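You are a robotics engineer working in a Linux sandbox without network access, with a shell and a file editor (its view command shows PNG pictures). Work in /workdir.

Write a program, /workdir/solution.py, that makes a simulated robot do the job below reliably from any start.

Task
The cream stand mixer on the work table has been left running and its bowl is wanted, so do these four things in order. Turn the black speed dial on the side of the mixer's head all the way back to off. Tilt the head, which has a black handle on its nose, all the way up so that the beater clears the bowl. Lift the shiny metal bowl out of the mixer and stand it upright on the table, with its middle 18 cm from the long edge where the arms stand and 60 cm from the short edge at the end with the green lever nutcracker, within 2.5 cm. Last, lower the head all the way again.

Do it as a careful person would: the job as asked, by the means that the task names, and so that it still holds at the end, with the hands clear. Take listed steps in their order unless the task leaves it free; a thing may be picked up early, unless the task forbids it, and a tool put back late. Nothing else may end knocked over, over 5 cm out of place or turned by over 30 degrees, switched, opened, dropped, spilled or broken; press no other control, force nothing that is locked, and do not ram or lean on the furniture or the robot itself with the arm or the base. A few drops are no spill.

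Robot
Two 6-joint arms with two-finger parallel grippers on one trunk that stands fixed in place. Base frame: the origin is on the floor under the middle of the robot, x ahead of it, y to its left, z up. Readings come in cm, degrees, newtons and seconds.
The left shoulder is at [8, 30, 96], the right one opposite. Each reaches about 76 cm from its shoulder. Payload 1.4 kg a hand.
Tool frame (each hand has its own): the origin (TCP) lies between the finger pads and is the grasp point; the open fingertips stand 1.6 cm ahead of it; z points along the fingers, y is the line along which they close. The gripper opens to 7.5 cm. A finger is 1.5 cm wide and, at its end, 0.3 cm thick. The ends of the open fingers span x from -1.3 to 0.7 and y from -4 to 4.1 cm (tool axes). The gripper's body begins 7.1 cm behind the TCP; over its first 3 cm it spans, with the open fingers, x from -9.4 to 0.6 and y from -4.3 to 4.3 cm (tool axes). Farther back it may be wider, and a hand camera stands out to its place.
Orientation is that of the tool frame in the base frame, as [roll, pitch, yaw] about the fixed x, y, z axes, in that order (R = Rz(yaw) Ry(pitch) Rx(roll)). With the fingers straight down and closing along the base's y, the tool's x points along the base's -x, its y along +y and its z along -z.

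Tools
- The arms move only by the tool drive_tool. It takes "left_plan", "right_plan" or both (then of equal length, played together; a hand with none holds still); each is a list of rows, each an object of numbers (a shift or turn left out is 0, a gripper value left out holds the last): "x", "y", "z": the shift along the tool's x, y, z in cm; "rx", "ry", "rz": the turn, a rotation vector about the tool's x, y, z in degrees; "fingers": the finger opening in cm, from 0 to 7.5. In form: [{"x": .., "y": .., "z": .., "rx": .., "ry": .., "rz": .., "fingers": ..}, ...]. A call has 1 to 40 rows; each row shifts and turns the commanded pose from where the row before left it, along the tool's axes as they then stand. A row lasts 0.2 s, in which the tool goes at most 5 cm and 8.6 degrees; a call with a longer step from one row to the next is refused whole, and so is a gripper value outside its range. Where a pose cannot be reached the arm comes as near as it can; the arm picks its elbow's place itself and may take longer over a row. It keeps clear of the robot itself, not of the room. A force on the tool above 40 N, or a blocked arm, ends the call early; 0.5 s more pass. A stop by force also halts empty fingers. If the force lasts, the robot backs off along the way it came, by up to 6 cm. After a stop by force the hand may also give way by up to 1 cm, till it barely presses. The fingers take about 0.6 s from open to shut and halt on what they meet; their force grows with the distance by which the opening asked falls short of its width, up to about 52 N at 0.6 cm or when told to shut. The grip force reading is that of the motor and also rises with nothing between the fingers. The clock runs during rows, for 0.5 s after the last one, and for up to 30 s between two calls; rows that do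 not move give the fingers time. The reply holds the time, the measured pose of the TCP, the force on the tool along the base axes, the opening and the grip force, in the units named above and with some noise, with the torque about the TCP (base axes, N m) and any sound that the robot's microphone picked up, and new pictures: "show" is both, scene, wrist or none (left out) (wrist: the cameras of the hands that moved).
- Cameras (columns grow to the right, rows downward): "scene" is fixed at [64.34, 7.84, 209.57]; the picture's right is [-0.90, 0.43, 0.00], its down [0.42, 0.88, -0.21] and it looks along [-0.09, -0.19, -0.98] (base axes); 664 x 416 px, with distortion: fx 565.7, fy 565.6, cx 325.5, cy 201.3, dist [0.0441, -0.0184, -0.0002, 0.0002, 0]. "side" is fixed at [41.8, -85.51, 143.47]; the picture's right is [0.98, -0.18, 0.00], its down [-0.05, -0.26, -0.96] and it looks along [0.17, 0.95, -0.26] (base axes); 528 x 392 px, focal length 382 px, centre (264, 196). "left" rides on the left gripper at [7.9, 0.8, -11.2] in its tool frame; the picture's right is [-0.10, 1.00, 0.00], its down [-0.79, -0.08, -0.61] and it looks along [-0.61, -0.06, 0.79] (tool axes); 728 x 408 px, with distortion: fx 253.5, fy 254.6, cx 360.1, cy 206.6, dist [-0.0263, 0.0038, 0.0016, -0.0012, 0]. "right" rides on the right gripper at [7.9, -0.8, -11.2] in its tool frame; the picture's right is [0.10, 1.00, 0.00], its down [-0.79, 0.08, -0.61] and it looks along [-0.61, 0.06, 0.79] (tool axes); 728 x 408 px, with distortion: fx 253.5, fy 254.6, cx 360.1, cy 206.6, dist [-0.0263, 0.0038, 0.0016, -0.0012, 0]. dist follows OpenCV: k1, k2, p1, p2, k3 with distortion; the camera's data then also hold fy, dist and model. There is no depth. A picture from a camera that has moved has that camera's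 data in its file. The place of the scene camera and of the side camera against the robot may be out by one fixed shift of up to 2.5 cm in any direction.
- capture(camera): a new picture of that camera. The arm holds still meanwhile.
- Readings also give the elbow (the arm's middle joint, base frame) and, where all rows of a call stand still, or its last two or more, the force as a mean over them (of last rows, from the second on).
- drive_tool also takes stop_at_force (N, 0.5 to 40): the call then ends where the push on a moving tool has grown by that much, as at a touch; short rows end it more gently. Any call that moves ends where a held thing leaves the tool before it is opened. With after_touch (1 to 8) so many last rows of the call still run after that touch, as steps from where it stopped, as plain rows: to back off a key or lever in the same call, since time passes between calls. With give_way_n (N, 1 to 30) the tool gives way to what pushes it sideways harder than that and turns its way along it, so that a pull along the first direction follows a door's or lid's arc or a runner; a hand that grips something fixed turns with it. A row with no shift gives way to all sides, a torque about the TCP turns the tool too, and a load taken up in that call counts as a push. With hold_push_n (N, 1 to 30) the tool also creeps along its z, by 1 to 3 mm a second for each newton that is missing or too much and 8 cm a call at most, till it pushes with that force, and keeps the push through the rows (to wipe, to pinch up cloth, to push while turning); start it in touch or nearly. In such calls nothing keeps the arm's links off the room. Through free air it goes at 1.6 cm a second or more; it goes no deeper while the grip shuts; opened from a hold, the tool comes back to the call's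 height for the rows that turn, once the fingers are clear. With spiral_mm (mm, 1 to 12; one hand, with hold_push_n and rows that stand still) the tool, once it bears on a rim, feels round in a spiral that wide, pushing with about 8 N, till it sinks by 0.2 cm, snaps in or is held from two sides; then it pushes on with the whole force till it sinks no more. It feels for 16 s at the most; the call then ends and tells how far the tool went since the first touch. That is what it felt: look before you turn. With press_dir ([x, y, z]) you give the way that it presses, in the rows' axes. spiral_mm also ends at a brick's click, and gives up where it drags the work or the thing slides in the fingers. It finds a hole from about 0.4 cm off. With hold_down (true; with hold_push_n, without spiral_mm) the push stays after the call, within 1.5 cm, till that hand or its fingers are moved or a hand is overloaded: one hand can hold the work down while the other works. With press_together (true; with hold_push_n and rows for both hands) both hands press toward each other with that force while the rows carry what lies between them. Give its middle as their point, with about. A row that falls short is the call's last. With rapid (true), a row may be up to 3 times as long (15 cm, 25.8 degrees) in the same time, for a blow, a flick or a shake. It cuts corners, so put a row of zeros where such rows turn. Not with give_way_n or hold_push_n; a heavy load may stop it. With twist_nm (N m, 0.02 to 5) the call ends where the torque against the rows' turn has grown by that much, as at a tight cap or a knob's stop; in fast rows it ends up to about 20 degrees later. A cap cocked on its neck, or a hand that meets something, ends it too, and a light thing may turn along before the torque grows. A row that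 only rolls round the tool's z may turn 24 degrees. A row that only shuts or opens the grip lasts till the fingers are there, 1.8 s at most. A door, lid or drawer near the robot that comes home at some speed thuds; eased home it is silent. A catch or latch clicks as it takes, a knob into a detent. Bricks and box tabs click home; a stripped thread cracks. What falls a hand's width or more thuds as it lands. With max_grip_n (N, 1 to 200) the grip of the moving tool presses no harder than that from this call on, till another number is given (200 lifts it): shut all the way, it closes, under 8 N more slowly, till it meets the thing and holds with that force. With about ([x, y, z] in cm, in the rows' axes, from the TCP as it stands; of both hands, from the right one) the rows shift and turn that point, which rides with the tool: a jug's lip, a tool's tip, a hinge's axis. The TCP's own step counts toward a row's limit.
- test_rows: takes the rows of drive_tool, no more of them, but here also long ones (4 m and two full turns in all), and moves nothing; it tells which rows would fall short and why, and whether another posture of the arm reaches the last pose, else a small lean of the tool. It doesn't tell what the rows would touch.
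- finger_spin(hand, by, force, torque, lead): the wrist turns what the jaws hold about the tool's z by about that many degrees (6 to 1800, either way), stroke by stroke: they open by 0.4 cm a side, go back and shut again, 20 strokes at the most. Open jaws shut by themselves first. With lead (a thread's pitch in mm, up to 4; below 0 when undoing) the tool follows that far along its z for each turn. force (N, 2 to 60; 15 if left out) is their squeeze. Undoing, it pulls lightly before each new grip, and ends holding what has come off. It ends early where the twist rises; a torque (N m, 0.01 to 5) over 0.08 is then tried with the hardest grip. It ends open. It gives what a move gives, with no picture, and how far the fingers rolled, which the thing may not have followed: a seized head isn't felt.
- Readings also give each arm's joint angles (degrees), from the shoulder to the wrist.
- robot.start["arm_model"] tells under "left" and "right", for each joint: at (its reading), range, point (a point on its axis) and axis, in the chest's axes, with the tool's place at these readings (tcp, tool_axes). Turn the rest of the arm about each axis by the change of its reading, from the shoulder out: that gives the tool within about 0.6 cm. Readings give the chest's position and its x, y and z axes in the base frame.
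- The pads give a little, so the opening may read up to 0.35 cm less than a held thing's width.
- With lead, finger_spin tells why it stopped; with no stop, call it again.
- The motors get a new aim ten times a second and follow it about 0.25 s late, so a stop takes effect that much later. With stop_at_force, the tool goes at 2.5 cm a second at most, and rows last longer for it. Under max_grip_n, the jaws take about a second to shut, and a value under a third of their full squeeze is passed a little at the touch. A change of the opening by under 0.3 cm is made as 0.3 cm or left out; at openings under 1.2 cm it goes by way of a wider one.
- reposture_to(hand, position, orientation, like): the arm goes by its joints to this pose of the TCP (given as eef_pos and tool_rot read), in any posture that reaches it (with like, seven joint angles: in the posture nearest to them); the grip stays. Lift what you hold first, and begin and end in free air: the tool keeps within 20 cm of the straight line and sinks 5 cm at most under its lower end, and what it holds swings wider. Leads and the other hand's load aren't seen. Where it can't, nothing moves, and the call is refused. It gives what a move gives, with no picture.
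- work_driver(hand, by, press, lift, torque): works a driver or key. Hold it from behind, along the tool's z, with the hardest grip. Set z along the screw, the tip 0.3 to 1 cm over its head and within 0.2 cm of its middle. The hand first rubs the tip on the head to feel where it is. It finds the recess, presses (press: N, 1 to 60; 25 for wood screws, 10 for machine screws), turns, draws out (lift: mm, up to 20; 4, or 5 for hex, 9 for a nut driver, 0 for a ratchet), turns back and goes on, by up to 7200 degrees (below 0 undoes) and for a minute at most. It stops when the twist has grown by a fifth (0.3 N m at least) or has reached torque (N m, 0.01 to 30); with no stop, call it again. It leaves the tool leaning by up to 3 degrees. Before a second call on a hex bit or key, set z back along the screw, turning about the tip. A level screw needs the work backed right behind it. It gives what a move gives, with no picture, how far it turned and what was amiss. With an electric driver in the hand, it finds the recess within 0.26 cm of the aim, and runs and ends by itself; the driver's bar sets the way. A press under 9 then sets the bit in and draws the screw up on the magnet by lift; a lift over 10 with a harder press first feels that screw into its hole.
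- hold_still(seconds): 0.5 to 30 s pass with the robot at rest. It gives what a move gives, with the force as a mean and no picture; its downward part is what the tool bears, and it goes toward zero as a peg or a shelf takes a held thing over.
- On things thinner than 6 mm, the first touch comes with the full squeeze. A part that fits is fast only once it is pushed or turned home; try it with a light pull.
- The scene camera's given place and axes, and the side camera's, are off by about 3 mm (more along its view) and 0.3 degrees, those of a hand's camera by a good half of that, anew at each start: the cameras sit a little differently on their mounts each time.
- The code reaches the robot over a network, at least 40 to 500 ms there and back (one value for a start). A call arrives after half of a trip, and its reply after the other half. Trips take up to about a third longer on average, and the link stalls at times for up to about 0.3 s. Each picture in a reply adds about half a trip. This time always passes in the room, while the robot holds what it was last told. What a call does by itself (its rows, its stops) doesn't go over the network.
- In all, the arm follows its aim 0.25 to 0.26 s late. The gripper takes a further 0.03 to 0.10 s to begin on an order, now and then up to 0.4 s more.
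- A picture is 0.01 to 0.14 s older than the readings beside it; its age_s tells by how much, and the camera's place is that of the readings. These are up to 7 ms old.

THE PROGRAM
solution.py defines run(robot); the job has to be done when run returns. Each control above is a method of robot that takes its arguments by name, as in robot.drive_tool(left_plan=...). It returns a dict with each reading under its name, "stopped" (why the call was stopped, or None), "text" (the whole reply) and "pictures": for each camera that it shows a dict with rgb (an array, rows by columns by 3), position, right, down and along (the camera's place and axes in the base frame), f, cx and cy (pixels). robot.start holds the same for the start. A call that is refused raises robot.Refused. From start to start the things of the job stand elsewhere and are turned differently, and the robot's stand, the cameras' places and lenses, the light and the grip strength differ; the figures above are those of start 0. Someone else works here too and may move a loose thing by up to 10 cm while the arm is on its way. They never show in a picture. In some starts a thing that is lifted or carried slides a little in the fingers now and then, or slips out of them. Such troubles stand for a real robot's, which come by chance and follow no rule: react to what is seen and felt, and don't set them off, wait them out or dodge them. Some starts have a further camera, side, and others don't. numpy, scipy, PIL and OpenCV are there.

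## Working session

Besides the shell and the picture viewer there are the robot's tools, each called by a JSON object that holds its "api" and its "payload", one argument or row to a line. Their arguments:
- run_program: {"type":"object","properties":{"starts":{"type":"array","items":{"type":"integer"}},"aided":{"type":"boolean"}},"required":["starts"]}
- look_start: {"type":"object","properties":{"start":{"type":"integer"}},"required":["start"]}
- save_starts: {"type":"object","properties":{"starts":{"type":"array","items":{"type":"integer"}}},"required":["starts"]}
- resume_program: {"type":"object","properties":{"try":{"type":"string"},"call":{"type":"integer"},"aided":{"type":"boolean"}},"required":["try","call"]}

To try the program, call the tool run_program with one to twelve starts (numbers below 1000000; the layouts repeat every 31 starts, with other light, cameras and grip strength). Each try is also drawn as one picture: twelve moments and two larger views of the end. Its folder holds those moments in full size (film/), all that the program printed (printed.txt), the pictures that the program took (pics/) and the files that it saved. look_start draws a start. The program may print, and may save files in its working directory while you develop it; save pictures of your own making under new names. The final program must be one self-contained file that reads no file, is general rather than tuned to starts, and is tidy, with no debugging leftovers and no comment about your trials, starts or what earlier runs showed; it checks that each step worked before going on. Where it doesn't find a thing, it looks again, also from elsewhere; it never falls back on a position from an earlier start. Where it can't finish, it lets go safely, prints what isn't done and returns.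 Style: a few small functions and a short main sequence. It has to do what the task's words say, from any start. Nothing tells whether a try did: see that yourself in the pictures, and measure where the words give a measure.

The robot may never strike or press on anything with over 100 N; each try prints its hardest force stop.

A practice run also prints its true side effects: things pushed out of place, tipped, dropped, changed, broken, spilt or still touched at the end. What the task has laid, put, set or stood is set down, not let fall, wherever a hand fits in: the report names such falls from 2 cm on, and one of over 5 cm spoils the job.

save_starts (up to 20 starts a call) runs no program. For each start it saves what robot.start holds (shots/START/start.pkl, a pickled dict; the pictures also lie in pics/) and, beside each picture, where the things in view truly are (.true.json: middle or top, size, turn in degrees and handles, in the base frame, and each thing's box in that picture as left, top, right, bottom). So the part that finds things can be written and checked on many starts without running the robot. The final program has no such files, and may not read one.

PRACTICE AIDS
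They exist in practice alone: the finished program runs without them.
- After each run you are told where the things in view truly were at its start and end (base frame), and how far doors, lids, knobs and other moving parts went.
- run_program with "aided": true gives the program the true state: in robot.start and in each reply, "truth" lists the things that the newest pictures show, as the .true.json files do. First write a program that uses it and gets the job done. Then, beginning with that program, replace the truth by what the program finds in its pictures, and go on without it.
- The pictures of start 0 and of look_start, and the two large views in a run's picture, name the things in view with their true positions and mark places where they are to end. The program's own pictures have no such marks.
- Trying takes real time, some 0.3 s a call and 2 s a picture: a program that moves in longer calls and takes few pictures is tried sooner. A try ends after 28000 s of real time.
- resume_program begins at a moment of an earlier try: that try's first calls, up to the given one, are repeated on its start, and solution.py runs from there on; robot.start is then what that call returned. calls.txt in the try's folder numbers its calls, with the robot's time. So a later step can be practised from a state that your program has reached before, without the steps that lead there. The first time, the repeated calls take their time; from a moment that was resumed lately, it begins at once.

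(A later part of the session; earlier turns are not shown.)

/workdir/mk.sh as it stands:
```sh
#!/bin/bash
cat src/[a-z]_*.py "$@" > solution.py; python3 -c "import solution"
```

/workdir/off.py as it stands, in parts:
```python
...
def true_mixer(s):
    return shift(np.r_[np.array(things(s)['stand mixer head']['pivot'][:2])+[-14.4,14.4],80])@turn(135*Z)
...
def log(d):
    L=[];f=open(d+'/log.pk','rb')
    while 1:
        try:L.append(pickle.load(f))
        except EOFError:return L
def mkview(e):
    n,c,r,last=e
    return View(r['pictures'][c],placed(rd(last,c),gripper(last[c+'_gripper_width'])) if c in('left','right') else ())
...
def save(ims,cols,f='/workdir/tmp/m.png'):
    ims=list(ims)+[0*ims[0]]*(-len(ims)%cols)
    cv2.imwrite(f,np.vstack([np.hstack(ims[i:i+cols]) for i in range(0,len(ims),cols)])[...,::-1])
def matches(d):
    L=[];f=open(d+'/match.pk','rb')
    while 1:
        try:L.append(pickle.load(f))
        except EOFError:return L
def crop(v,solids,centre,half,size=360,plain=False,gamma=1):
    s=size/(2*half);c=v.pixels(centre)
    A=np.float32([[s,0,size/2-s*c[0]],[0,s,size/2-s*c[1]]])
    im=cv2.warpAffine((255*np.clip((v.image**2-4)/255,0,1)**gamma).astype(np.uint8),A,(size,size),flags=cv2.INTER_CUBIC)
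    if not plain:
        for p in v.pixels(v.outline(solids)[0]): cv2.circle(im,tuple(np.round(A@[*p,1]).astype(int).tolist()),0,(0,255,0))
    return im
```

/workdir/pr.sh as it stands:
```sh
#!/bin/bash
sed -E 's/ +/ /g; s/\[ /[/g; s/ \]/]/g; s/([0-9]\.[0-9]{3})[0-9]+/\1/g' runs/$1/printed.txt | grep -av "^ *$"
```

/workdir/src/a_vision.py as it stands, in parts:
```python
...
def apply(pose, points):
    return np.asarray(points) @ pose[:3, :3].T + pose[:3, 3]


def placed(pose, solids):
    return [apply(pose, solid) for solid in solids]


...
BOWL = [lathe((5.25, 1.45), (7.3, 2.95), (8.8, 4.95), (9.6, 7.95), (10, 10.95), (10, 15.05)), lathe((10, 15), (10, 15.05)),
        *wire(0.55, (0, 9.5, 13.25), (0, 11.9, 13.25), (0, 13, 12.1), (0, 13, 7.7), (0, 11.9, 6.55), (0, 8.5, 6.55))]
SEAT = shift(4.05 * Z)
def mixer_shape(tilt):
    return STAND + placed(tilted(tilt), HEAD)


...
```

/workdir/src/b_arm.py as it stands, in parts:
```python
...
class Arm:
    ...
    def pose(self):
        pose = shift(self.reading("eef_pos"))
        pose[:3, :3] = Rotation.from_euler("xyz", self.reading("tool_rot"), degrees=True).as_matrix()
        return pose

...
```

```bash
cd /workdir && ./mk.sh && ls runs/010_start5 runs/010_start5/film && ./pr.sh 010_start5 | cut -c1-190
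```

```text
runs/010_start5:
calls.txt
film
film.png
log.pk
match.pk
pics
printed.txt
solution.py

runs/010_start5/film:
00_0s.png
01_12s.png
02_30s.png
03_43s.png
04_57s.png
05_75s.png
06_90s.png
07_104s.png
08_126s.png
09_142s.png
10_160s.png
11_187s.png
start head -0.0; dial 60.0; goal [15.2 -16.48 0.]
STEP find the mixer and the bowl's place
 [1] l 1 at [39.9 29.9 88.5] err [0. -0. 0.] [0 0 0] F [1 -1 -1] w 0.0 q [0 27 93 60 90 0] 
 [2] l 4 at [31. 44. 111.7] err [0. -0. -0.3] [0 0 0] F [3 0 2] w 0.0 q [-34 -2 75 85 72 -38] 
 [3] r 5 at [39.7 -29.9 88.4] err [0. 0. 0.] [0 0 0] F [0 -1 -1] w 5.5 q [0 27 93 60 90 0] 
 [4] r 7 at [36.2 -38.1 97.2] err [0.2 -0.1 0.2] [0 0 0] F [2 0 0] w 5.5 q [-17 -8 116 43 82 -15] 
 [5] pic left head -0.0; dial 60.0
 [6] pic scene head -0.0; dial 60.0
 match 22 [64.1 7.2 81.3] d [-0.5 -0. 1.3] [0. 0. 0.2] fit 0.318
 match 22 [65.3 10.6 79.2] d [1.2 3.3 -2.2] [4. -1.6 0.3] fit 0.26
 match 22 [65.4 10.5 79.2] d [1.3 3.3 -2.2] [4. -1.8 -0.] fit 0.259
 match 22 [65.3 10.5 79.2] d [1.3 3.3 -2.2] [3.9 -1.7 0.1] fit 0.257
FIND_GOAL [14.7 -16.4 0.]
STEP turn the dial to off
 [7] pic scene head -0.0; dial 60.0
 match 15 [64.1 7.2 81.3] d [0. -0. 0.] [0. 0. -0.] fit 0.35
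 match 15 [64.1 7.2 81.3] d [0. 0. 0.] [0. 0. -0.] fit 0.348
 [8] r 18 at [60. -19. 109.7] err [-0.3 -0.2 -0.1] [0 1 -1] F [-8 -1 -1] w 5.5 q [1 16 106 -31 47 -30] 
 [9] pic right head -0.0; dial 60.0
 match 22 [64.1 8.7 80.3] d [0.1 1.4 -1.] [0.9 0.9 -0.4] fit 0.258
 [10] r 20 at [63.9 -14.1 108.8] err [-0.3 -0. 0.1] [0 0 0] F [-6 -1 0] w 5.5 q [9 24 100 -34 54 -59] 
 [11] pic right head -0.0; dial 60.0
 match 22 [64.2 8.7 80.3] d [0.1 0.1 0.] [0.4 -0. -0.4] fit 0.297
READ_DIAL 57 0.849
 [12] r 24 at [62.2 -16.2 107.9] err [0.2 0.2 -0.4] [0 0 0] F [4 0 0] w 5.5 q [5 22 102 -34 51 -29] 
 [13] pic right head -0.0; dial 60.0
 match 22 [64.3 8.4 80.4] d [0.1 -0.3 0.1] [-0.2 0. 0.2] fit 0.256
 [14] r 27 at [66.1 -12.5 108.8] err [-0.3 -0.1 0.2] [0 0 0] F [-9 -2 -2] w 5.5 q [9 31 88 -29 54 -29] 
 [15] pic right head -0.0; dial 60.0
 match 22 [64.2 8.8 80.5] d [-0.1 0.3 0.] [0. -0.4 0.6] fit 0.258
 [16] r 30 at [67.3 -11. 108.6] err [-0.2 -0.1 0.4] [0 0 0] F [-7 -1 -1] w 5.5 q [10 34 82 -27 55 -29] 
 [17] r 31 at [69.8 -8.6 108.6] err [-0.2 -0.1 0.4] [0 0 0] F [-13 -2 -3] w 5.5 q [12 41 71 -23 57 -28] 
 [18] pic right head -0.0; dial 60.0
 match 22 [64. 9.1 80.5] d [-0.2 0.3 0.] [0.1 -0.2 0.1] fit 0.229
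 [19] r 33 at [69.6 -8.3 108.4] err [-0. -0.1 1.3] [0 -1 0] F [2 0 2] w 5.5 q [13 41 71 -22 57 -29] 
 [20] r 34 at [69.6 -8.3 108.1] err [0.2 -0.1 -0.7] [0 1 0] F [6 1 0] w 5.5 q [13 41 72 -23 58 -28] 
 [21] r 35 at [69.6 -8.3 108.1] err [0.1 -0.2 -1.4] [0 1 0] F [-1 -1 -3] w 5.5 q [13 41 72 -23 58 -29] 
 [22] r 36 at [69.6 -8.3 108.3] err [0.1 -0.2 -1.8] [-1 2 0] F [-1 -1 -1] w 5.5 q [13 41 71 -22 57 -29] 
 [23] r 39 at [69.7 -8.5 108.8] err [0.3 -0.4 -1.2] [0 1 -1] F [2 0 1] w 3.16 q [13 41 71 -22 58 -29] 
TAKE_HOLD [-0.08 -0.31 -0.06] [0. 0. 0.] 3.16
 [24] r 43 at [69.8 -8.6 108.9] err [0.1 -0.2 -0.1] [1 2 0] F [3 1 1] w 3.14 q [15 41 81 -32 60 -98] heard: click
 [25] r 44 at [69.8 -8.6 108.8] err [0. -0. -0.] [0 0 0] F [1 0 2] w 3.14 q [15 41 81 -32 60 -98] 
 [26] r 45 at [69.8 -8.6 108.9] err [0. -0. -0.] [0 0 0] F [1 0 0] w 5.54 q [15 41 81 -32 60 -98] 
 [27] r 46 at [63. -15.4 108.1] err [0.3 0.2 -0.8] [0 1 0] F [6 2 -1] w 5.54 q [8 25 108 -42 53 -98] 
 [28] r 48 at [63.8 -13.9 109.1] err [-0.1 -0.1 0.3] [0 -1 0] F [-5 -1 0] w 5.54 q [9 25 100 -36 54 -59] 
 [29] pic right head -0.0
 match 22 [64.1 8.7 80.3] d [0.1 -0.3 -0.1] [0.1 0.7 -1.] fit 0.299
READ_DIAL -1 0.806
STEP tilt the head up
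 [30] pic scene head -0.0
 match 15 [64.1 7.2 81.3] d [-0. -0. 0.] [0. 0. 0.] fit 0.341
 match 15 [64.1 7.2 81.3] d [-0. -0. 0.] [0. 0. -0.] fit 0.338
 [31] pic left head -0.0
 match 13 [65.3 10.5 79.2] d [-0. -0. -0.] [-0.1 -0.1 -0.] fit 0.314
WATCH_TILT -0.1
 [32] r 58 at [47.8 -4.2 108.8] err [0.2 0.3 -0.5] [0 1 0] F [4 3 0] w 5.54 q [38 3 132 -44 94 -88] 
 [33] pic right head -0.0
 match 22 [64.1 8.4 80.] d [-0. -0.3 -0.3] [0.3 0.4 0.2] fit 0.274
 [34] r 60 at [48.3 4.4 106.4] err [0.1 -0.3 0.1] [0 0 -1] F [-4 -4 3] w 5.54 q [44 28 124 -77 91 -88] 
 [35] pic right head -0.0
 match 22 [63.9 8.9 79.8] d [-0.2 0.5 -0.2] [0.3 0. 1.] fit 0.322
 [36] r 63 at [52.1 8.7 108.1] err [-0.1 -0.3 0.4] [0 -1 -1] F [-5 -5 1] w 5.54 q [44 35 108 -68 90 -88] 
 [37] pic right head -0.0
 match 22 [63.6 8.9 79.8] d [-0.3 -0.1 0.] [0.3 -0. 0.9] fit 0.325
 [38] r 65 at [52.9 9.6 108.2] err [-0.2 -0.2 0.5] [0 -1 0] F [-5 -5 1] w 5.54 q [44 37 104 -66 88 -87] 
 [39] r 66 at [55.2 12. 109.1] err [-0.3 -0.2 0.5] [0 -1 0] F [-5 -4 0] w 5.54 q [44 42 93 -60 88 -87] 
 [40] pic right head -0.0
 match 22 [63.5 8.5 79.9] d [-0.1 -0.4 0.] [-0.1 0.5 -1.6] fit 0.298
 [41] r 68 at [55.5 11.9 109.1] err [-0.1 -0.2 0.4] [0 -1 0] F [-4 -4 0] w 5.54 q [44 42 92 -59 90 -87] 
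 [42] r 71 at [55.6 12. 108.9] err [-0.1 -0.2 0.2] [0 -1 0] F [-2 -2 0] w 1.56 q [44 42 92 -59 90 -88] 
TAKE_HOLD [0. 0.19 -0.02] [-0. 0. -0.] 1.56
 [43] r 73 at [56. 11.5 109.2] err [-0.1 1.6 -7.2] [-9 7 1] F [-13 -9 -7] w 1.46 q [44 39 91 -51 92 -84] 
 [44] r 75 at [56.1 11.4 109.5] err [-0.1 3.1 -10.3] [-12 11 2] F [-12 -5 -10] w 1.46 q [44 39 91 -50 92 -83] 
 [45] r 76 at [56.2 11.2 109.8] err [0.4 4.6 -13.3] [-15 15 3] F [-22 -15 -13] w 1.46 q [44 38 91 -49 92 -82] 
 [46] r 77 at [57. 10.2 114.2] err [1.7 5.3 -12.2] [-14 15 5] F [-6 -2 -8] w 1.52 q [42 37 87 -50 90 -81] 
 [47] r 78 at [58.2 9. 117.9] err [0.9 5.5 -10.4] [-12 11 6] F [1 6 -7] w 1.52 q [41 34 81 -41 90 -73] 
 [48] r 80 at [59.6 7.5 121.1] err [0.4 5.6 -8.9] [-10 10 7] F [-9 -2 -10] w 1.52 q [38 33 73 -31 90 -64] 
 [49] r 81 at [60.9 6. 123.5] err [-0.4 5.9 -7.9] [-9 9 9] F [-8 1 -8] w 1.46 q [36 33 64 -19 88 -57] 
 [50] r 82 at [62.4 4.4 125.7] err [-0.6 6.3 -7.1] [-8 8 10] F [-10 1 -10] w 1.46 q [34 36 54 -10 87 -50] 
 [51] r 83 at [64.2 2.6 127.8] err [-0.8 6.4 -5.8] [-6 7 11] F [-3 6 -6] w 1.46 q [31 41 38 0 85 -44] 
 [52] r 84 at [66.2 0.5 129.5] err [-0.8 6.6 -4.2] [-5 4 11] F [-6 4 -8] w 1.52 q [27 48 25 3 83 -38] 
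 [53] r 85 at [66.4 0.2 129.5] err [-2.5 8.8 -3.6] [-6 5 15] F [1 13 3] w 1.54 q [26 48 24 2 79 -32] 
 [54] pic left head 50.0
 match 13 [57.5 16.3 103.7] d [0.4 0.1 0.1] [0.1 0.1 0.] fit 0.172
WATCH_TILT 50.7
 [55] r 88 at [66.1 0.8 129.3] err [-0.3 0.6 -0.1] [-1 -1 2] F [-8 -4 -5] w 1.5 q [26 48 26 1 77 -32] 
 [56] r 89 at [66.2 0.6 129.6] err [-0.3 0.3 0.1] [0 0 1] F [-4 -1 -2] w 5.48 q [26 48 25 2 78 -32] 
 [57] r 90 at [59. -5.3 126.3] err [0.3 0.3 -0.6] [-1 1 0] F [7 4 3] w 5.48 q [23 16 83 -23 76 -31] 
 [58] pic left head 50.0
 match 13 [57. 15.8 104.9] d [-0.2 -0.5 1.5] [1.9 1.9 0.2] fit 0.178
WATCH_TILT 52.7
STEP stand the bowl on the table
 [59] pic scene head 50.0
 match 15 [64.2 7.2 81.3] d [0.1 -0. 0.] [0. 0. -0.3] fit 0.199
 match 15 [64.2 7.2 81.3] d [0.1 -0. 0.] [0. 0. -0.3] fit 0.2
 [60] r 97 at [46.3 -9.8 101.2] err [-0.4 -0.1 0.1] [0 -1 0] F [-3 -1 -2] w 5.48 q [19 0 120 -2 66 -9] 
 [61] r 98 at [48.2 -8.1 99.6] err [-0.4 -0.4 -0.2] [0 0 0] F [-6 -3 -1] w 5.48 q [20 6 116 -5 67 -8] 
 [62] pic right head 50.0
 match 22 [64.4 8.6 80.2] d [0.8 0.1 0.3] [-0.7 -1.2 -0.3] fit 0.255
 [63] r 101 at [52.3 -3.7 97.4] err [-0.4 -0.2 -0.1] [0 0 0] F [-7 -4 0] w 5.48 q [24 19 106 -9 71 -7] 
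 [64] pic right head 50.0
 match 22 [64.4 8.7 80.2] d [-0. 0.1 0.] [0.1 -0.1 -0.2] fit 0.275
 [65] r 104 at [53.3 -2.5 96.6] err [-0.5 -0.2 -0.1] [0 0 0] F [-4 -2 1] w 5.48 q [26 22 104 -10 73 -7] 
 [66] r 105 at [55.6 -0.3 95.1] err [-0.3 -0.3 -0.2] [0 0 0] F [-6 -4 0] w 5.48 q [27 30 96 -10 74 -6] 
 [67] pic right head 50.0
 match 22 [64.4 8.7 80.2] d [-0. 0. 0.1] [0. -0.1 -0.1] fit 0.271
 [68] r 108 at [55.8 -0.3 95.1] err [-0.2 -0.3 -0.] [0 0 0] F [-7 -4 0] w 5.48 q [27 30 96 -10 74 -6] 
 [69] r 109 at [55.8 -0.1 95.6] err [-0.1 -0.1 -0.9] [-1 1 0] F [2 0 -1] w 5.48 q [27 30 96 -10 74 -6] 
 [70] r 110 at [55.9 -0.1 95.5] err [-0.1 -0.2 -0.9] [-1 1 0] F [0 0 -1] w 0.88 q [27 30 96 -10 74 -6] 
TAKE_HOLD [-0.11 -0.01 0.06] [0. -0. -0.] 0.88
 [71] r 113 at [55.5 -0.2 97.2] err [-2. -1.3 -10.5] [-9 16 -1] F [3 1 -11] w 0.88 q [27 27 97 -12 74 -5] 
 [72] pic left head 50.0; bowl [0.5 0.4 5.5] yaw 0.0 tilt 1
 match 7 [66.5 8.3 84.1] d [1.4 -2. -1.3] [-1.7 -1. -2.6] fit 0.259
WATCH_BOWL [-2.2 0.4 5.] [-1.8 1.8 -2.4]
 [73] r 117 at [55.1 1.6 99.9] err [-1.6 -1.2 -10.1] [-8 14 0] F [-3 -2 -10] w 0.88 q [29 27 91 -5 74 -3] 
 [74] pic left head 50.0; bowl [2.2 -0.6 8.] yaw 0.0 tilt 2
 match 7 [65.7 10.2 86.8] d [0.1 -0.2 0.2] [0.2 1.2 -0.9] fit 0.227
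WATCH_BOWL [-0.2 -0.5 7.6] [-0.7 -0.8 -3.]
 [75] r 122 at [52.5 12.6 101.8] err [-1.4 -1.4 -8.9] [-10 11 0] F [-7 -8 -8] w 0.88 q [42 35 75 1 87 2] 
 [76] pic left head 50.0; bowl [11.7 -6.7 10.] yaw 0.0 tilt 2
 match 7 [62.9 21.7 89.5] d [-1. 0.5 0.5] [-1.2 -0.5 3.] fit 0.232
WATCH_BOWL [9.9 -6.9 9.6] [-1.2 1. -0.6]
 [77] r 126 at [56.3 23. 98.1] err [-1. -1.1 -10.1] [-12 11 0] F [-12 -12 -8] w 0.88 q [46 68 27 12 91 4] 
 [78] pic left head 50.0; bowl [16.4 -17. 6.7] yaw 0.0 tilt 6
 match 7 [66.8 33.1 86.1] d [-0.1 0.4 -0.8] [-7.6 3.4 -0.8] fit 0.196
WATCH_BOWL [15.1 -17.5 5.3] [2.7 2.7 -0.7]
 [79] r 128 at [56. 22.3 92.2] err [-1.4 -1. -12.6] [-14 13 0] F [15 16 -8] w 0.88 q [46 64 50 -7 90 7] 
 [80] pic left head 50.0; bowl [16.4 -16.1 0.5] yaw -1.0 tilt 7
 match 7 [66.5 33.4 80.] d [0.1 1.4 -0.5] [2.1 -0.3 -0.8] fit 0.206
WATCH_BOWL [15.4 -17. -0.8] [0. -1. -2.7]
 [81] r 131 at [56.3 21.9 93.3] err [-1.3 -1. -13.4] [-13 13 0] F [-6 -5 -10] w 0.88 q [46 63 48 -5 90 6] 
 [82] pic left head 50.0; bowl [16.1 -16.1 1.7] yaw 0.0 tilt 7
 match 7 [66.8 32.9 81.1] d [0.1 -0.2 -0.] [0. 0.4 -0.4] fit 0.195
WATCH_BOWL [14.8 -16.9 0.3] [0.6 -0.8 -2.6]
 [83] r 133 at [56.4 22.2 93.6] err [-1.1 -1.1 -11.7] [-13 13 0] F [7 8 -6] w 0.88 q [46 63 49 -7 90 6] 
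 [84] pic left head 50.0; bowl [15.7 -16.5 2.4] yaw -1.0 tilt 8
 match 7 [67.6 32.9 81.8] d [0.4 -0.4 0.1] [-0.1 -0.2 -0.6] fit 0.203
WATCH_BOWL [14.3 -17.5 1.] [-1. 0.1 -3.1]
 [85] r 136 at [55.8 21.7 91.4] err [-0.5 -0.5 -2.2] [-2 2 0] F [-3 -4 -1] w 0.88 q [46 63 51 -6 90 5] 
 [86] r 138 at [56.1 21.9 92.4] err [-0.2 -0.3 -1.3] [-1 1 0] F [1 1 0] w 5.48 q [46 63 50 -7 90 5] 
 [87] r 139 at [49.7 15.4 95.3] err [0.1 0. -1.] [-1 1 0] F [4 5 -1] w 5.48 q [46 38 91 -22 90 5] 
 [88] pic left head 50.0; bowl [16.1 -16.3 -0.] yaw 0.0 tilt 0
 match 7 [65.4 33.6 80.8] d [-2.2 0.6 -0.] [-0.1 -0.1 2.1] fit 0.233
WATCH_BOWL [16.2 -16.4 -0.] [0. 0. -1.]
 [89] r 142 at [42.8 15.5 101.9] err [0.2 0.2 -0.3] [0 0 0] F [4 3 -1] w 5.48 q [52 24 98 -16 96 7] 
STEP lower the head
 [90] pic scene head 50.0; bowl [16.1 -16.3 -0.] yaw 0.0 tilt 0
 match 15 [64.2 7.2 81.3] d [-0. -0. 0.] [0. 0. 0.1] fit 0.229
 match 15 [64.2 7.2 81.3] d [-0. -0. 0.] [0. 0. 0.1] fit 0.23
 [91] pic left head 50.0; bowl [16.1 -16.3 -0.] yaw 0.0 tilt 0
 match 13 [57.1 15.8 104.7] d [-0.2 -0.4 1.4] [1.7 1.7 0.2] fit 0.194
WATCH_TILT 52.4
 [92] r 148 at [47.7 -4.6 118.9] err [0. 0.2 -0.2] [0 0 0] F [2 3 0] w 5.48 q [35 -6 109 -14 91 -38] 
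 [93] pic right head 50.0; bowl [16.1 -16.3 -0.] yaw 0.0 tilt 0
 match 22 [64.5 8.4 80.1] d [0.1 -0.2 -0.1] [0. -0.1 1.3] fit 0.334
 [94] r 152 at [57.2 -5. 127.8] err [-0.4 -0.1 0.1] [0 0 0] F [-7 -3 -6] w 5.48 q [27 13 79 -12 83 -36] 
 [95] pic right head 50.0; bowl [16.1 -16.3 -0.] yaw 0.0 tilt 0
 match 22 [63.5 8.3 80.2] d [-0.9 -0.1 0.1] [-0.9 1.1 -1.] fit 0.36
 [96] r 154 at [62.2 -1.4 129.3] err [-0.2 -0.4 0.3] [0 0 0] F [-11 -6 -9] w 5.48 q [28 31 48 2 86 -37] 
 [97] pic right head 50.0; bowl [16.1 -16.3 -0.] yaw 0.0 tilt 0
 match 22 [63.5 9.1 80.3] d [-0. 0.8 0.1] [0.9 -0.5 0.2] fit 0.304
 [98] r 156 at [63.2 -0.2 128.9] err [-0.2 -0.2 0.1] [0 0 0] F [-9 -5 -6] w 5.48 q [29 36 42 3 86 -37] 
 [99] r 157 at [65.7 1.4 129.7] err [-0.1 -0.4 0.6] [0 0 -1] F [3 2 1] w 5.48 q [29 49 21 5 86 -36] 
 [100] r 158 at [65.9 1.6 128.9] err [0. -0.3 0.1] [0 0 -1] F [-7 -4 -4] w 5.48 q [29 50 22 5 86 -37] 
 [101] r 159 at [65.8 1.7 128.8] err [0.5 0.1 -1.4] [-1 1 0] F [8 6 4] w 5.48 q [29 48 25 3 85 -37] 
 [102] r 160 at [65.7 1.5 129.4] err [0.4 0.1 -1.2] [-1 1 0] F [-6 -4 -4] w 5.48 q [29 48 25 2 86 -37] 
 [103] pic right head 50.0; bowl [16.1 -16.3 -0.] yaw 0.0 tilt 0
 match 22 [64.1 9.4 80.5] d [0.6 0.3 0.2] [0.7 -1.1 0.4] fit 0.317
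 [104] r 162 at [66. 1.4 128.7] err [0.2 0.1 -0.5] [0 0 0] F [0 -1 0] w 5.48 q [29 48 26 3 85 -37] 
 [105] r 163 at [65.8 1.4 128.8] err [0.5 0.4 -1.3] [-1 1 0] F [-3 -1 -3] w 5.48 q [29 48 26 4 85 -36] 
 [106] r 164 at [65.5 1.2 129.8] err [0.2 0.3 -0.9] [-1 1 0] F [0 1 -1] w 5.48 q [29 48 24 4 85 -36] 
 [107] r 165 at [65.7 1.3 129.3] err [0.1 0.2 -0.7] [0 1 0] F [0 0 0] w 5.48 q [29 48 25 3 86 -37] 
 [108] r 168 at [65.7 1.2 129.5] err [0.1 0.1 -0.5] [-1 0 0] F [-1 0 0] w 1.58 q [29 48 25 3 86 -37] 
TAKE_HOLD [0.33 0.12 -0.27] [2. -3. -1.] 1.58
 [109] r 169 at [63.8 3.3 127.9] err [0.7 -2.4 2.6] [1 -5 -3] F [0 -5 2] w 1.52 q [32 40 41 -4 86 -44] 
 [110] r 170 at [61.9 5.2 125.6] err [0.4 -2.2 2.7] [1 -4 -3] F [4 -2 4] w 1.5 q [35 35 55 -13 88 -50] 
 [111] r 172 at [60.2 7. 123.2] err [0.3 -1.8 2.9] [1 -4 -2] F [3 0 3] w 1.5 q [38 33 66 -23 90 -57] 
 [112] r 173 at [58.7 8.5 120.4] err [0.2 -1.5 2.8] [1 -4 -2] F [-2 -3 2] w 1.5 q [40 33 75 -32 91 -64] 
 [113] r 174 at [57.4 9.8 117.5] err [0.1 -1.2 2.6] [1 -3 -1] F [3 1 4] w 1.48 q [42 33 82 -39 91 -71] 
 [114] r 175 at [56.4 10.8 114.3] err [0. -0.9 2.4] [0 -3 -1] F [-3 -3 5] w 1.46 q [43 36 87 -47 91 -78] 
 [115] r 176 at [55.6 11.6 110.7] err [-0.2 -0.5 1.7] [0 -2 -1] F [0 0 2] w 1.46 q [44 39 91 -55 90 -85] 
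 [116] r 177 at [55.2 12. 108.8] err [-0. -0.5 2.6] [1 -2 -1] F [3 0 6] w 1.48 q [44 43 93 -62 89 -92] heard: click
 [117] r 178 at [55. 11.9 108.5] err [-0.1 -0.7 5.7] [4 -7 -1] F [6 4 9] w 1.44 q [44 46 92 -68 87 -96] 
 [118] pic left head -0.0; bowl [16.1 -16.3 -0.] yaw 0.0 tilt 0
 match 13 [65.3 10.5 79.1] d [-0.4 0.3 0.4] [0.7 0.8 0.1] fit 0.245
WATCH_TILT -0.2
 [119] r 181 at [55.2 11.7 108.8] err [0.1 -0.2 0.3] [0 0 0] F [2 3 0] w 1.42 q [44 46 92 -68 87 -97] 
 [120] r 182 at [55.1 11.8 108.6] err [0.1 -0.2 0.1] [0 0 0] F [2 2 1] w 5.48 q [44 46 93 -68 87 -96] 
 [121] r 184 at [48.6 5.3 104.4] err [0. 0.2 -0.7] [-1 1 0] F [4 4 -3] w 5.48 q [43 36 122 -86 87 -96] 
 [122] pic left head -0.0; bowl [16.1 -16.3 -0.] yaw 0.0 tilt 0
 match 13 [65.3 10.5 79.2] d [-0.1 -0. -0.] [-0.1 -0.1 -0.] fit 0.29
WATCH_TILT -0.2
 [123] r 187 at [41.6 -6. 111.8] err [0. -0.1 -0.1] [0 0 0] F [1 2 -4] w 5.48 q [43 -13 141 -39 98 -89] 
```

View /workdir/start0/pics/000_scene.png

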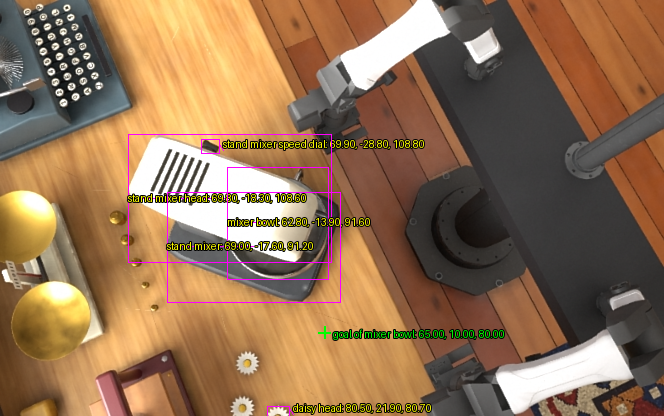

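```bash
cd /workdir && cat > t13.py <<'E'
from off import *
ims=[]
for d in ('010_start0','010_start8','010_start21','010_start5'):
    L=log('runs/'+d);M=matches('runs/'+d)
    sc=[e for e in L if e[1]=='scene' and e[0]>0]
    ov=[m for m in M if m[0]==sc[1][0]][0][5]
    e=sc[3];v=mkview(e)
    print(d,e[0],[round(float(m[6]),3) for m in M if m[0]==e[0]],ov[:3,3],true_mixer(int(d.split('start')[1]))[:3,3],v.pose[:3,3])
    ims+=[crop(v,placed(ov,mixer_shape(50)+placed(SEAT,BOWL)),apply(ov,[-10,0,25]),160,480)]
save(ims,2)
E
python3 t13.py
```

```text
010_start0 58 [0.216, 0.214] [ 65.19 -13.12  80.31] [ 64.1 -12.7  80. ] [ 64.34   7.84 209.57]
010_start8 61 [0.258, 0.261] [ 68.28 -18.52  80.99] [ 69.1 -18.5  80. ] [ 60.58 -13.24 213.24]
010_start21 58 [0.256, 0.256] [ 64.61 -22.52  81.19] [ 64.1 -21.8  80. ] [ 56.05 -27.62 210.28]
010_start5 59 [0.199, 0.2] [64.08  7.23 81.33] [64.1  7.6 80. ] [ 34.53  -4.39 207.87]
```

View /workdir/tmp/m.png

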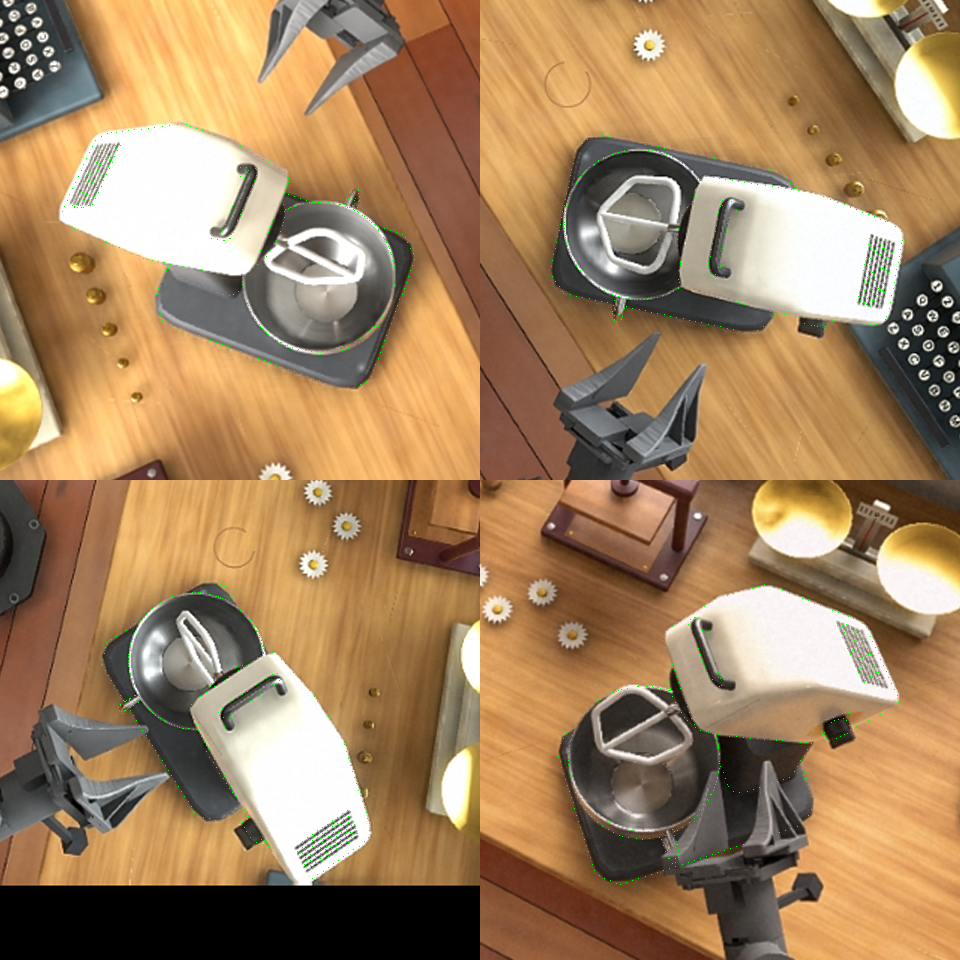

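```bash
cd /workdir && for s in 0 8 21; do ./pr.sh 010_start$s | grep -a -A2 "pic scene" | cut -c1-150; done; ./pr.sh 010_start8 | sed -n '/STEP stand/,$p' | cut -c1-170
```

```text
 [6] pic scene head -0.0; dial 60.0
 match 22 [65.2 -13.1 80.3] d [-0.4 -0.1 0.3] [0. 0. -0.3] fit 0.3
 match 22 [63.7 -12.7 79.6] d [-1.5 0.5 -0.7] [1.7 -0.5 -1.5] fit 0.276
--
 [7] pic scene head -0.0; dial 60.0
 match 15 [65.2 -13.1 80.3] d [0. 0. 0.] [0. 0. -0.1] fit 0.355
 match 15 [65.2 -13.1 80.3] d [0. 0. 0.] [0. 0. -0.2] fit 0.356
--
 [27] pic scene head -0.0
 match 15 [65.2 -13.1 80.3] d [-0. -0. 0.] [0. 0. 0.] fit 0.361
 match 15 [65.2 -13.1 80.3] d [-0. -0. 0.] [0. 0. 0.] fit 0.361
--
 [58] pic scene head 50.0
 match 15 [65.2 -13.2 80.3] d [0. -0. 0.] [0. 0. -0.3] fit 0.216
 match 15 [65.2 -13.2 80.3] d [0. -0. 0.] [0. 0. -0.3] fit 0.214
--
 [90] pic scene head 50.0; bowl [15.6 -17.4 -0.] yaw -1.0 tilt 0
 match 15 [65.2 -13.2 80.3] d [-0. -0. 0.] [0. 0. 0.1] fit 0.225
 match 15 [65.2 -13.2 80.3] d [-0. -0. 0.] [0. 0. 0.1] fit 0.224
 [6] pic scene head -0.0; dial 60.0
 match 22 [68.2 -18.6 81.] d [-0.3 -0.1 1.] [0. 0. 0.4] fit 0.343
 match 22 [68.8 -18.5 79.6] d [0.6 0.1 -1.4] [1.2 -1.1 -1.6] fit 0.272
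--
 [7] pic scene head -0.0; dial 60.0
 match 15 [68.3 -18.5 81.] d [0.1 0.1 0.] [0. 0. -0.4] fit 0.41
 match 15 [68.3 -18.5 81.] d [0.1 0.1 0.] [0. 0. -0.4] fit 0.41
--
 [30] pic scene head -0.0
 match 15 [68.3 -18.5 81.] d [-0. -0. 0.] [0. 0. 0.1] fit 0.412
 match 15 [68.3 -18.5 81.] d [-0. -0. 0.] [0. 0. 0.] fit 0.41
--
 [61] pic scene head 49.8
 match 15 [68.3 -18.6 81.] d [0. -0. 0.] [0. 0. 0.1] fit 0.258
 match 15 [68.3 -18.6 81.] d [0. -0. 0.] [0. 0. 0.1] fit 0.261
--
 [91] pic scene head 49.8; bowl [27.1 -28.7 -0.] yaw 1.0 tilt 0
 match 15 [68.3 -18.6 81.] d [0. 0. 0.] [0. 0. -0.1] fit 0.263
 match 15 [68.3 -18.6 81.] d [0. 0. 0.] [0. 0. -0.1] fit 0.261
 [6] pic scene head -0.0; dial 60.0
 match 22 [64.6 -22.5 81.2] d [-0.5 -0.1 1.2] [0. 0. 0.4] fit 0.317
 match 22 [62.6 -22.1 78.7] d [-2. 0.4 -2.4] [0.9 0.3 -2.1] fit 0.29
--
 [7] pic scene head -0.0; dial 60.0
 match 15 [64.6 -22.5 81.2] d [0. 0. 0.] [0. 0. -0.2] fit 0.365
 match 15 [64.6 -22.5 81.2] d [0. 0. 0.] [0. 0. -0.2] fit 0.363
--
 [29] pic scene head -0.0
 match 15 [64.6 -22.5 81.2] d [0. 0. 0.] [0. 0. 0.] fit 0.363
 match 15 [64.6 -22.5 81.2] d [0. 0. 0.] [0. 0. -0.] fit 0.366
--
 [58] pic scene head 50.0
 match 15 [64.7 -22.6 81.2] d [0. -0.1 0.] [0. 0. 0.1] fit 0.256
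 match 15 [64.7 -22.6 81.2] d [0. -0.1 0.] [0. 0. 0.1] fit 0.256
--
 [88] pic scene head 50.0; bowl [26.4 -6. -0.6] yaw 314.0 tilt 44
 match 15 [64.7 -22.6 81.2] d [0. 0. 0.] [0. 0. -0.] fit 0.282
 match 15 [64.7 -22.6 81.2] d [0. 0. 0.] [0. 0. -0.] fit 0.281
STEP stand the bowl on the table
 [61] pic scene head 49.8
 match 15 [68.3 -18.6 81.] d [0. -0. 0.] [0. 0. 0.1] fit 0.258
 match 15 [68.3 -18.6 81.] d [0. -0. 0.] [0. 0. 0.1] fit 0.261
 [62] r 110 at [52.3 -35.9 101.9] err [-0.2 0.1 0.1] [0 -1 0] F [-1 -1 -1] w 5.47 q [-22 17 92 30 35 -46] 
 [63] r 111 at [54.3 -34.2 101.] err [-0.2 -0. 0.6] [0 -1 0] F [2 -2 2] w 5.47 q [-18 19 92 25 38 -42] 
 [64] pic right head 49.8
 match 22 [69.6 -18.3 79.] d [-0.8 1.2 -0.9] [0.4 0.2 2.4] fit 0.268
 [65] r 114 at [57.7 -29.9 97.] err [-0.4 -0. 0.1] [0 0 0] F [-6 0 0] w 5.47 q [-12 27 91 16 40 -37] 
 [66] pic right head 49.8
 match 22 [69.9 -18.3 79.1] d [0.3 0.1 0.1] [0.1 -0.6 -0.] fit 0.255
 [67] r 118 at [59.2 -28.9 96.5] err [-0.2 -0. 0.6] [0 -1 0] F [-2 0 0] w 5.47 q [-10 29 90 12 42 -35] 
 [68] r 119 at [61.2 -26.6 94.6] err [-0.4 -0.1 0.2] [0 0 0] F [-8 0 0] w 5.47 q [-7 33 88 8 44 -32] 
 [69] pic right head 49.8
 match 22 [70.1 -18.2 79.2] d [0.2 0. 0.1] [0. -0.2 -0.1] fit 0.25
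 [70] r 122 at [61.3 -26.5 94.7] err [-0.4 -0. 0.3] [0 0 0] F [-5 0 0] w 5.47 q [-7 34 87 8 44 -32] 
 [71] r 123 at [61.5 -26.6 94.7] err [-0.2 -0. 0.2] [0 0 0] F [-4 0 0] w 0.87 q [-7 34 87 8 44 -32] 
TAKE_HOLD [0.04 0.05 -0.01] [-0. -0. -0.] 0.87
 [72] r 126 at [61.4 -26.6 96.9] err [-1.5 -0.6 -7.2] [0 13 -4] F [-1 2 -9] w 0.87 q [-8 32 88 6 42 -29] 
 [73] pic left head 49.8; bowl [0.2 0.3 5.7] yaw 0.0 tilt 2
 match 7 [68.4 -18.7 85.2] d [-0.7 -0.5 -1.3] [-2.7 3.4 0.6] fit 0.241
WATCH_BOWL [0.1 0.4 5.6] [1.3 -0.8 0.1]
 [74] r 129 at [61.6 -26.4 98.2] err [-1.3 -0.5 -6.9] [0 13 -4] F [5 0 -6] w 0.87 q [-8 31 88 4 42 -28] 
 [75] pic left head 49.8; bowl [0.2 -0. 7.2] yaw 0.0 tilt 1
 match 7 [68.8 -18.5 86.8] d [-0.1 -0.1 -0.] [-0.2 0. 0.7] fit 0.24
WATCH_BOWL [-0. -0.1 7.3] [-0.3 0.3 1.4]
 [76] r 134 at [58.9 -15.6 97.8] err [-1.8 -0.7 -7.6] [-2 14 -2] F [9 0 -4] w 0.87 q [6 25 99 -8 52 -19] 
 [77] pic left head 49.8; bowl [10. -5.7 6.9] yaw 1.0 tilt 0
 match 7 [66. -7.3 86.9] d [-0.2 0.1 0.3] [-0.1 -0.4 0.5] fit 0.194
WATCH_BOWL [10. -5.8 7.2] [-0.7 0.3 2.6]
 [78] r 139 at [62.5 -3.7 97.1] err [-2.1 -1.2 -8.2] [-5 14 -1] F [-9 -4 -7] w 0.87 q [20 38 82 -8 66 -12] 
 [79] pic left head 49.8; bowl [15.8 -16.5 6.2] yaw 0.0 tilt 1
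 match 7 [69.9 4.2 86.4] d [-0.1 -0.2 0.2] [0.3 1.5 0.2] fit 0.244
WATCH_BOWL [15.6 -16.6 6.3] [-0.3 -0.3 1.8]
 [80] r 145 at [63.3 12.6 93.1] err [-1.7 -1.6 -9.3] [-9 13 0] F [-2 -1 -7] w 0.87 q [35 62 47 1 80 -7] 
 [81] pic left head 49.8; bowl [26.7 -28.6 1.9] yaw 0.0 tilt 1
 match 7 [72. 20.4 82.1] d [1.1 0.1 -0.3] [-0.3 -1.6 -0.2] fit 0.23
WATCH_BOWL [26. -29.1 1.7] [-1.4 1.4 1.4]
 [82] r 147 at [63.4 12.7 92.8] err [-1.7 -1.6 -9.3] [-9 12 -1] F [-17 -10 -6] w 0.87 q [35 64 43 4 80 -6] 
 [83] pic left head 49.8; bowl [26.9 -28.7 1.4] yaw 0.0 tilt 1
 match 7 [71.7 20.4 81.3] d [0. -0.2 -0.2] [-0.6 1.3 -1.2] fit 0.247
WATCH_BOWL [26.1 -28.8 0.9] [1.3 -0.4 0.1]
 [84] r 150 at [63.3 12.8 91.3] err [-1.7 -1.6 -8.8] [-9 13 -1] F [1 0 -3] w 0.87 q [35 64 48 -1 80 -6] 
 [85] pic left head 49.8; bowl [27. -28.8 0.] yaw 0.0 tilt 0
 match 7 [71.9 20.6 80.1] d [0.3 -0. 0.] [-0.1 -0.5 0.] fit 0.232
WATCH_BOWL [26.1 -29.2 -0.4] [-0.1 0.2 0.4]
 [86] r 153 at [63.1 12.7 90.9] err [-0.2 -0.1 -0.4] [-1 1 0] F [-13 -10 0] w 0.87 q [35 64 48 -1 80 -6] 
 [87] r 155 at [63.2 12.7 91.] err [-0.1 -0.1 -0.3] [0 1 0] F [-5 -3 0] w 5.45 q [35 64 48 -1 80 -6] 
 [88] r 156 at [56.8 6.3 94.] err [0. 0.1 -0.8] [0 1 0] F [7 6 0] w 5.45 q [33 39 88 -15 78 -6] 
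 [89] pic left head 49.8; bowl [27.1 -28.7 -0.] yaw 1.0 tilt 0
 match 7 [71. 21.1 80.5] d [-0.9 0.5 -0.] [-0. -0. 0.7] fit 0.27
WATCH_BOWL [27.1 -28.8 0.] [0. -0. 1.1]
 [90] r 160 at [49.9 6.3 100.7] err [0.2 0.1 -0.1] [0 0 0] F [5 2 0] w 5.45 q [38 22 99 -11 82 -5] 
STEP lower the head
 [91] pic scene head 49.8; bowl [27.1 -28.7 -0.] yaw 1.0 tilt 0
 match 15 [68.3 -18.6 81.] d [0. 0. 0.] [0. 0. -0.1] fit 0.263
 match 15 [68.3 -18.6 81.] d [0. 0. 0.] [0. 0. -0.1] fit 0.261
 [92] pic left head 49.8; bowl [27.1 -28.7 -0.] yaw 1.0 tilt 0
 match 13 [61. -11.3 103.6] d [-0.1 -0. 0.1] [-0.1 -0.1 -0.] fit 0.255
WATCH_TILT 49.9
 [93] r 170 at [52.8 -30.1 118.4] err [-0.3 -0. -0.] [0 0 0] F [2 0 3] w 5.45 q [-13 -5 109 -14 41 -42] 
 [94] pic right head 49.8; bowl [27.1 -28.7 -0.] yaw 1.0 tilt 0
 match 22 [71.1 -20.1 79.] d [1. -1.9 -0.1] [-0.7 0. -1.2] fit 0.306
 [95] r 173 at [62.8 -30. 127.6] err [-0.4 0. 0.3] [0 -1 0] F [-8 0 -5] w 5.45 q [-10 17 74 -13 47 -34] 
 [96] pic right head 49.8; bowl [27.1 -28.7 -0.] yaw 1.0 tilt 0
 match 22 [70.7 -20.5 79.] d [-0.4 -0.4 -0.] [-0.1 0.6 -0.7] fit 0.356
 [97] r 176 at [67.7 -27. 128.7] err [-0.5 0. 0.4] [0 0 0] F [-11 0 -6] w 5.45 q [-5 31 51 -2 52 -34] 
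 [98] pic right head 49.8; bowl [27.1 -28.7 -0.] yaw 1.0 tilt 0
 match 22 [70.9 -20.5 79.1] d [0.2 -0. 0.1] [0.2 -0.7 0.8] fit 0.321
 [99] r 178 at [69. -26.5 128.4] err [-0.4 -0.1 0.2] [0 0 0] F [-10 1 -5] w 5.45 q [-4 35 46 -1 53 -35] 
 [100] r 180 at [71.4 -24.4 129.6] err [-0.7 0. 1.1] [0 -1 0] F [-10 -1 -4] w 5.45 q [-1 47 25 5 56 -35] 
 [101] r 181 at [72.3 -24.7 127.7] err [-0.2 0. -0.] [0 0 0] F [2 -1 2] w 5.45 q [-2 47 27 4 56 -34] 
 [102] r 182 at [72.3 -24.7 127.8] err [0.3 -0.1 -1.1] [0 1 0] F [0 -1 -1] w 5.45 q [-2 47 27 3 56 -34] 
 [103] r 183 at [71.8 -24.6 128.9] err [0.4 -0.1 -1.] [0 1 0] F [2 0 0] w 5.45 q [-2 46 26 4 56 -34] 
 [104] pic right head 49.8; bowl [27.1 -28.7 -0.] yaw 1.0 tilt 0
 match 22 [71.3 -20.7 79.4] d [0.4 -0.2 0.3] [-0.3 -1. -0.2] fit 0.285
 [105] r 185 at [71.7 -24.5 128.6] err [0. -0.1 -0.3] [0 0 0] F [5 1 3] w 5.45 q [-2 46 26 5 56 -35] 
 [106] r 186 at [71.8 -24.6 128.5] err [0.4 -0.1 -1.1] [0 1 0] F [12 -1 4] w 5.45 q [-2 46 27 4 56 -35] 
 [107] r 187 at [71.2 -24.5 129.4] err [0.2 -0. -0.8] [0 1 0] F [8 -1 4] w 5.45 q [-2 45 27 5 56 -35] 
 [108] r 188 at [70.9 -24.5 130.1] err [-0.2 -0. 0.] [0 0 0] F [-4 1 -3] w 5.45 q [-2 45 26 5 56 -35] 
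 [109] r 191 at [71.1 -24.3 129.5] err [-0.1 0.1 -0.6] [0 1 1] F [8 0 5] w 1.43 q [-2 46 26 6 55 -35] 
TAKE_HOLD [-0.45 0.19 -0.23] [0. -1. -0.] 1.43
 [110] r 193 at [69.3 -22.1 127.3] err [0. -1.5 2.] [-1 -5 -2] F [8 -2 6] w 1.38 q [1 33 54 -9 55 -42] 
 [111] r 194 at [67.5 -20.4 125.2] err [-0.1 -1.5 2.7] [0 -5 -2] F [5 -3 4] w 1.38 q [3 27 70 -21 56 -48] 
 [112] r 195 at [65.9 -18.6 122.8] err [-0.2 -1.2 3.] [0 -5 -2] F [4 -2 5] w 1.38 q [5 23 83 -30 57 -54] 
 [113] r 196 at [64.5 -17.2 120.2] err [-0.2 -1. 3.2] [0 -5 -1] F [2 -3 4] w 1.38 q [7 21 93 -39 58 -60] 
 [114] r 197 at [63.2 -16. 117.3] err [-0.3 -0.8 3.3] [0 -6 -1] F [1 -2 4] w 1.38 q [8 21 101 -48 58 -66] 
 [115] r 198 at [62.2 -14.9 114.1] err [-0.3 -0.6 3.2] [0 -5 -1] F [-2 -2 3] w 1.38 q [10 23 108 -56 58 -72] 
 [116] r 200 at [61.4 -14. 110.6] err [-0.3 -0.2 2.8] [0 -5 0] F [-6 -1 3] w 1.38 q [11 26 113 -65 57 -78] 
 [117] r 201 at [60.8 -13.6 107.8] err [-0.3 -0.3 3.1] [1 -5 0] F [3 2 6] w 1.38 q [11 32 116 -74 56 -84] heard: click
 [118] r 203 at [60.8 -13.3 102.1] err [-0. 0. 0.7] [0 -1 0] F [1 0 0] w 0.0 q [11 38 117 -79 55 -89] stopped in row 2 (right hand): the held thing left the tool; the com
Traceback (most recent call last):
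 File "solution.py", line 647, in run
 try: _run(_S['r'])
 ~~~~^^^^^^^^^
 File "solution.py", line 597, in run
 step(job)
 ~~~~^^^^^
 File "solution.py", line 594, in <lambda>
 ("lower the head", lambda job: tilt_head(job, 0))]
 ~~~~~~~~~^^^^^^^^
 File "solution.py", line 537, in tilt_head
 swing_head(job, goal)
 ~~~~~~~~~~^^^^^^^^^^^
 File "solution.py", line 518, in swing_head
 arm.move(arm.leaning(job.mixer @ aim, force * push / norm(push)), pace=0.5)
 ~~~~~~~~^^^^^^^^^^^^^^^^^^^^^^^^^^^^^^^^^^^^^^^^^^^^^^^^^^^^^^^^^^^^^^^^^^^
 File "solution.py", line 298, in move
 raise Failure(f"the {self.hand} arm was stopped: {self.reply['stopped']}")
<run_path>.Failure: the right arm was stopped: stopped in row 2 (right hand): the held thing left the tool; the commanded pose is now the measured one
```

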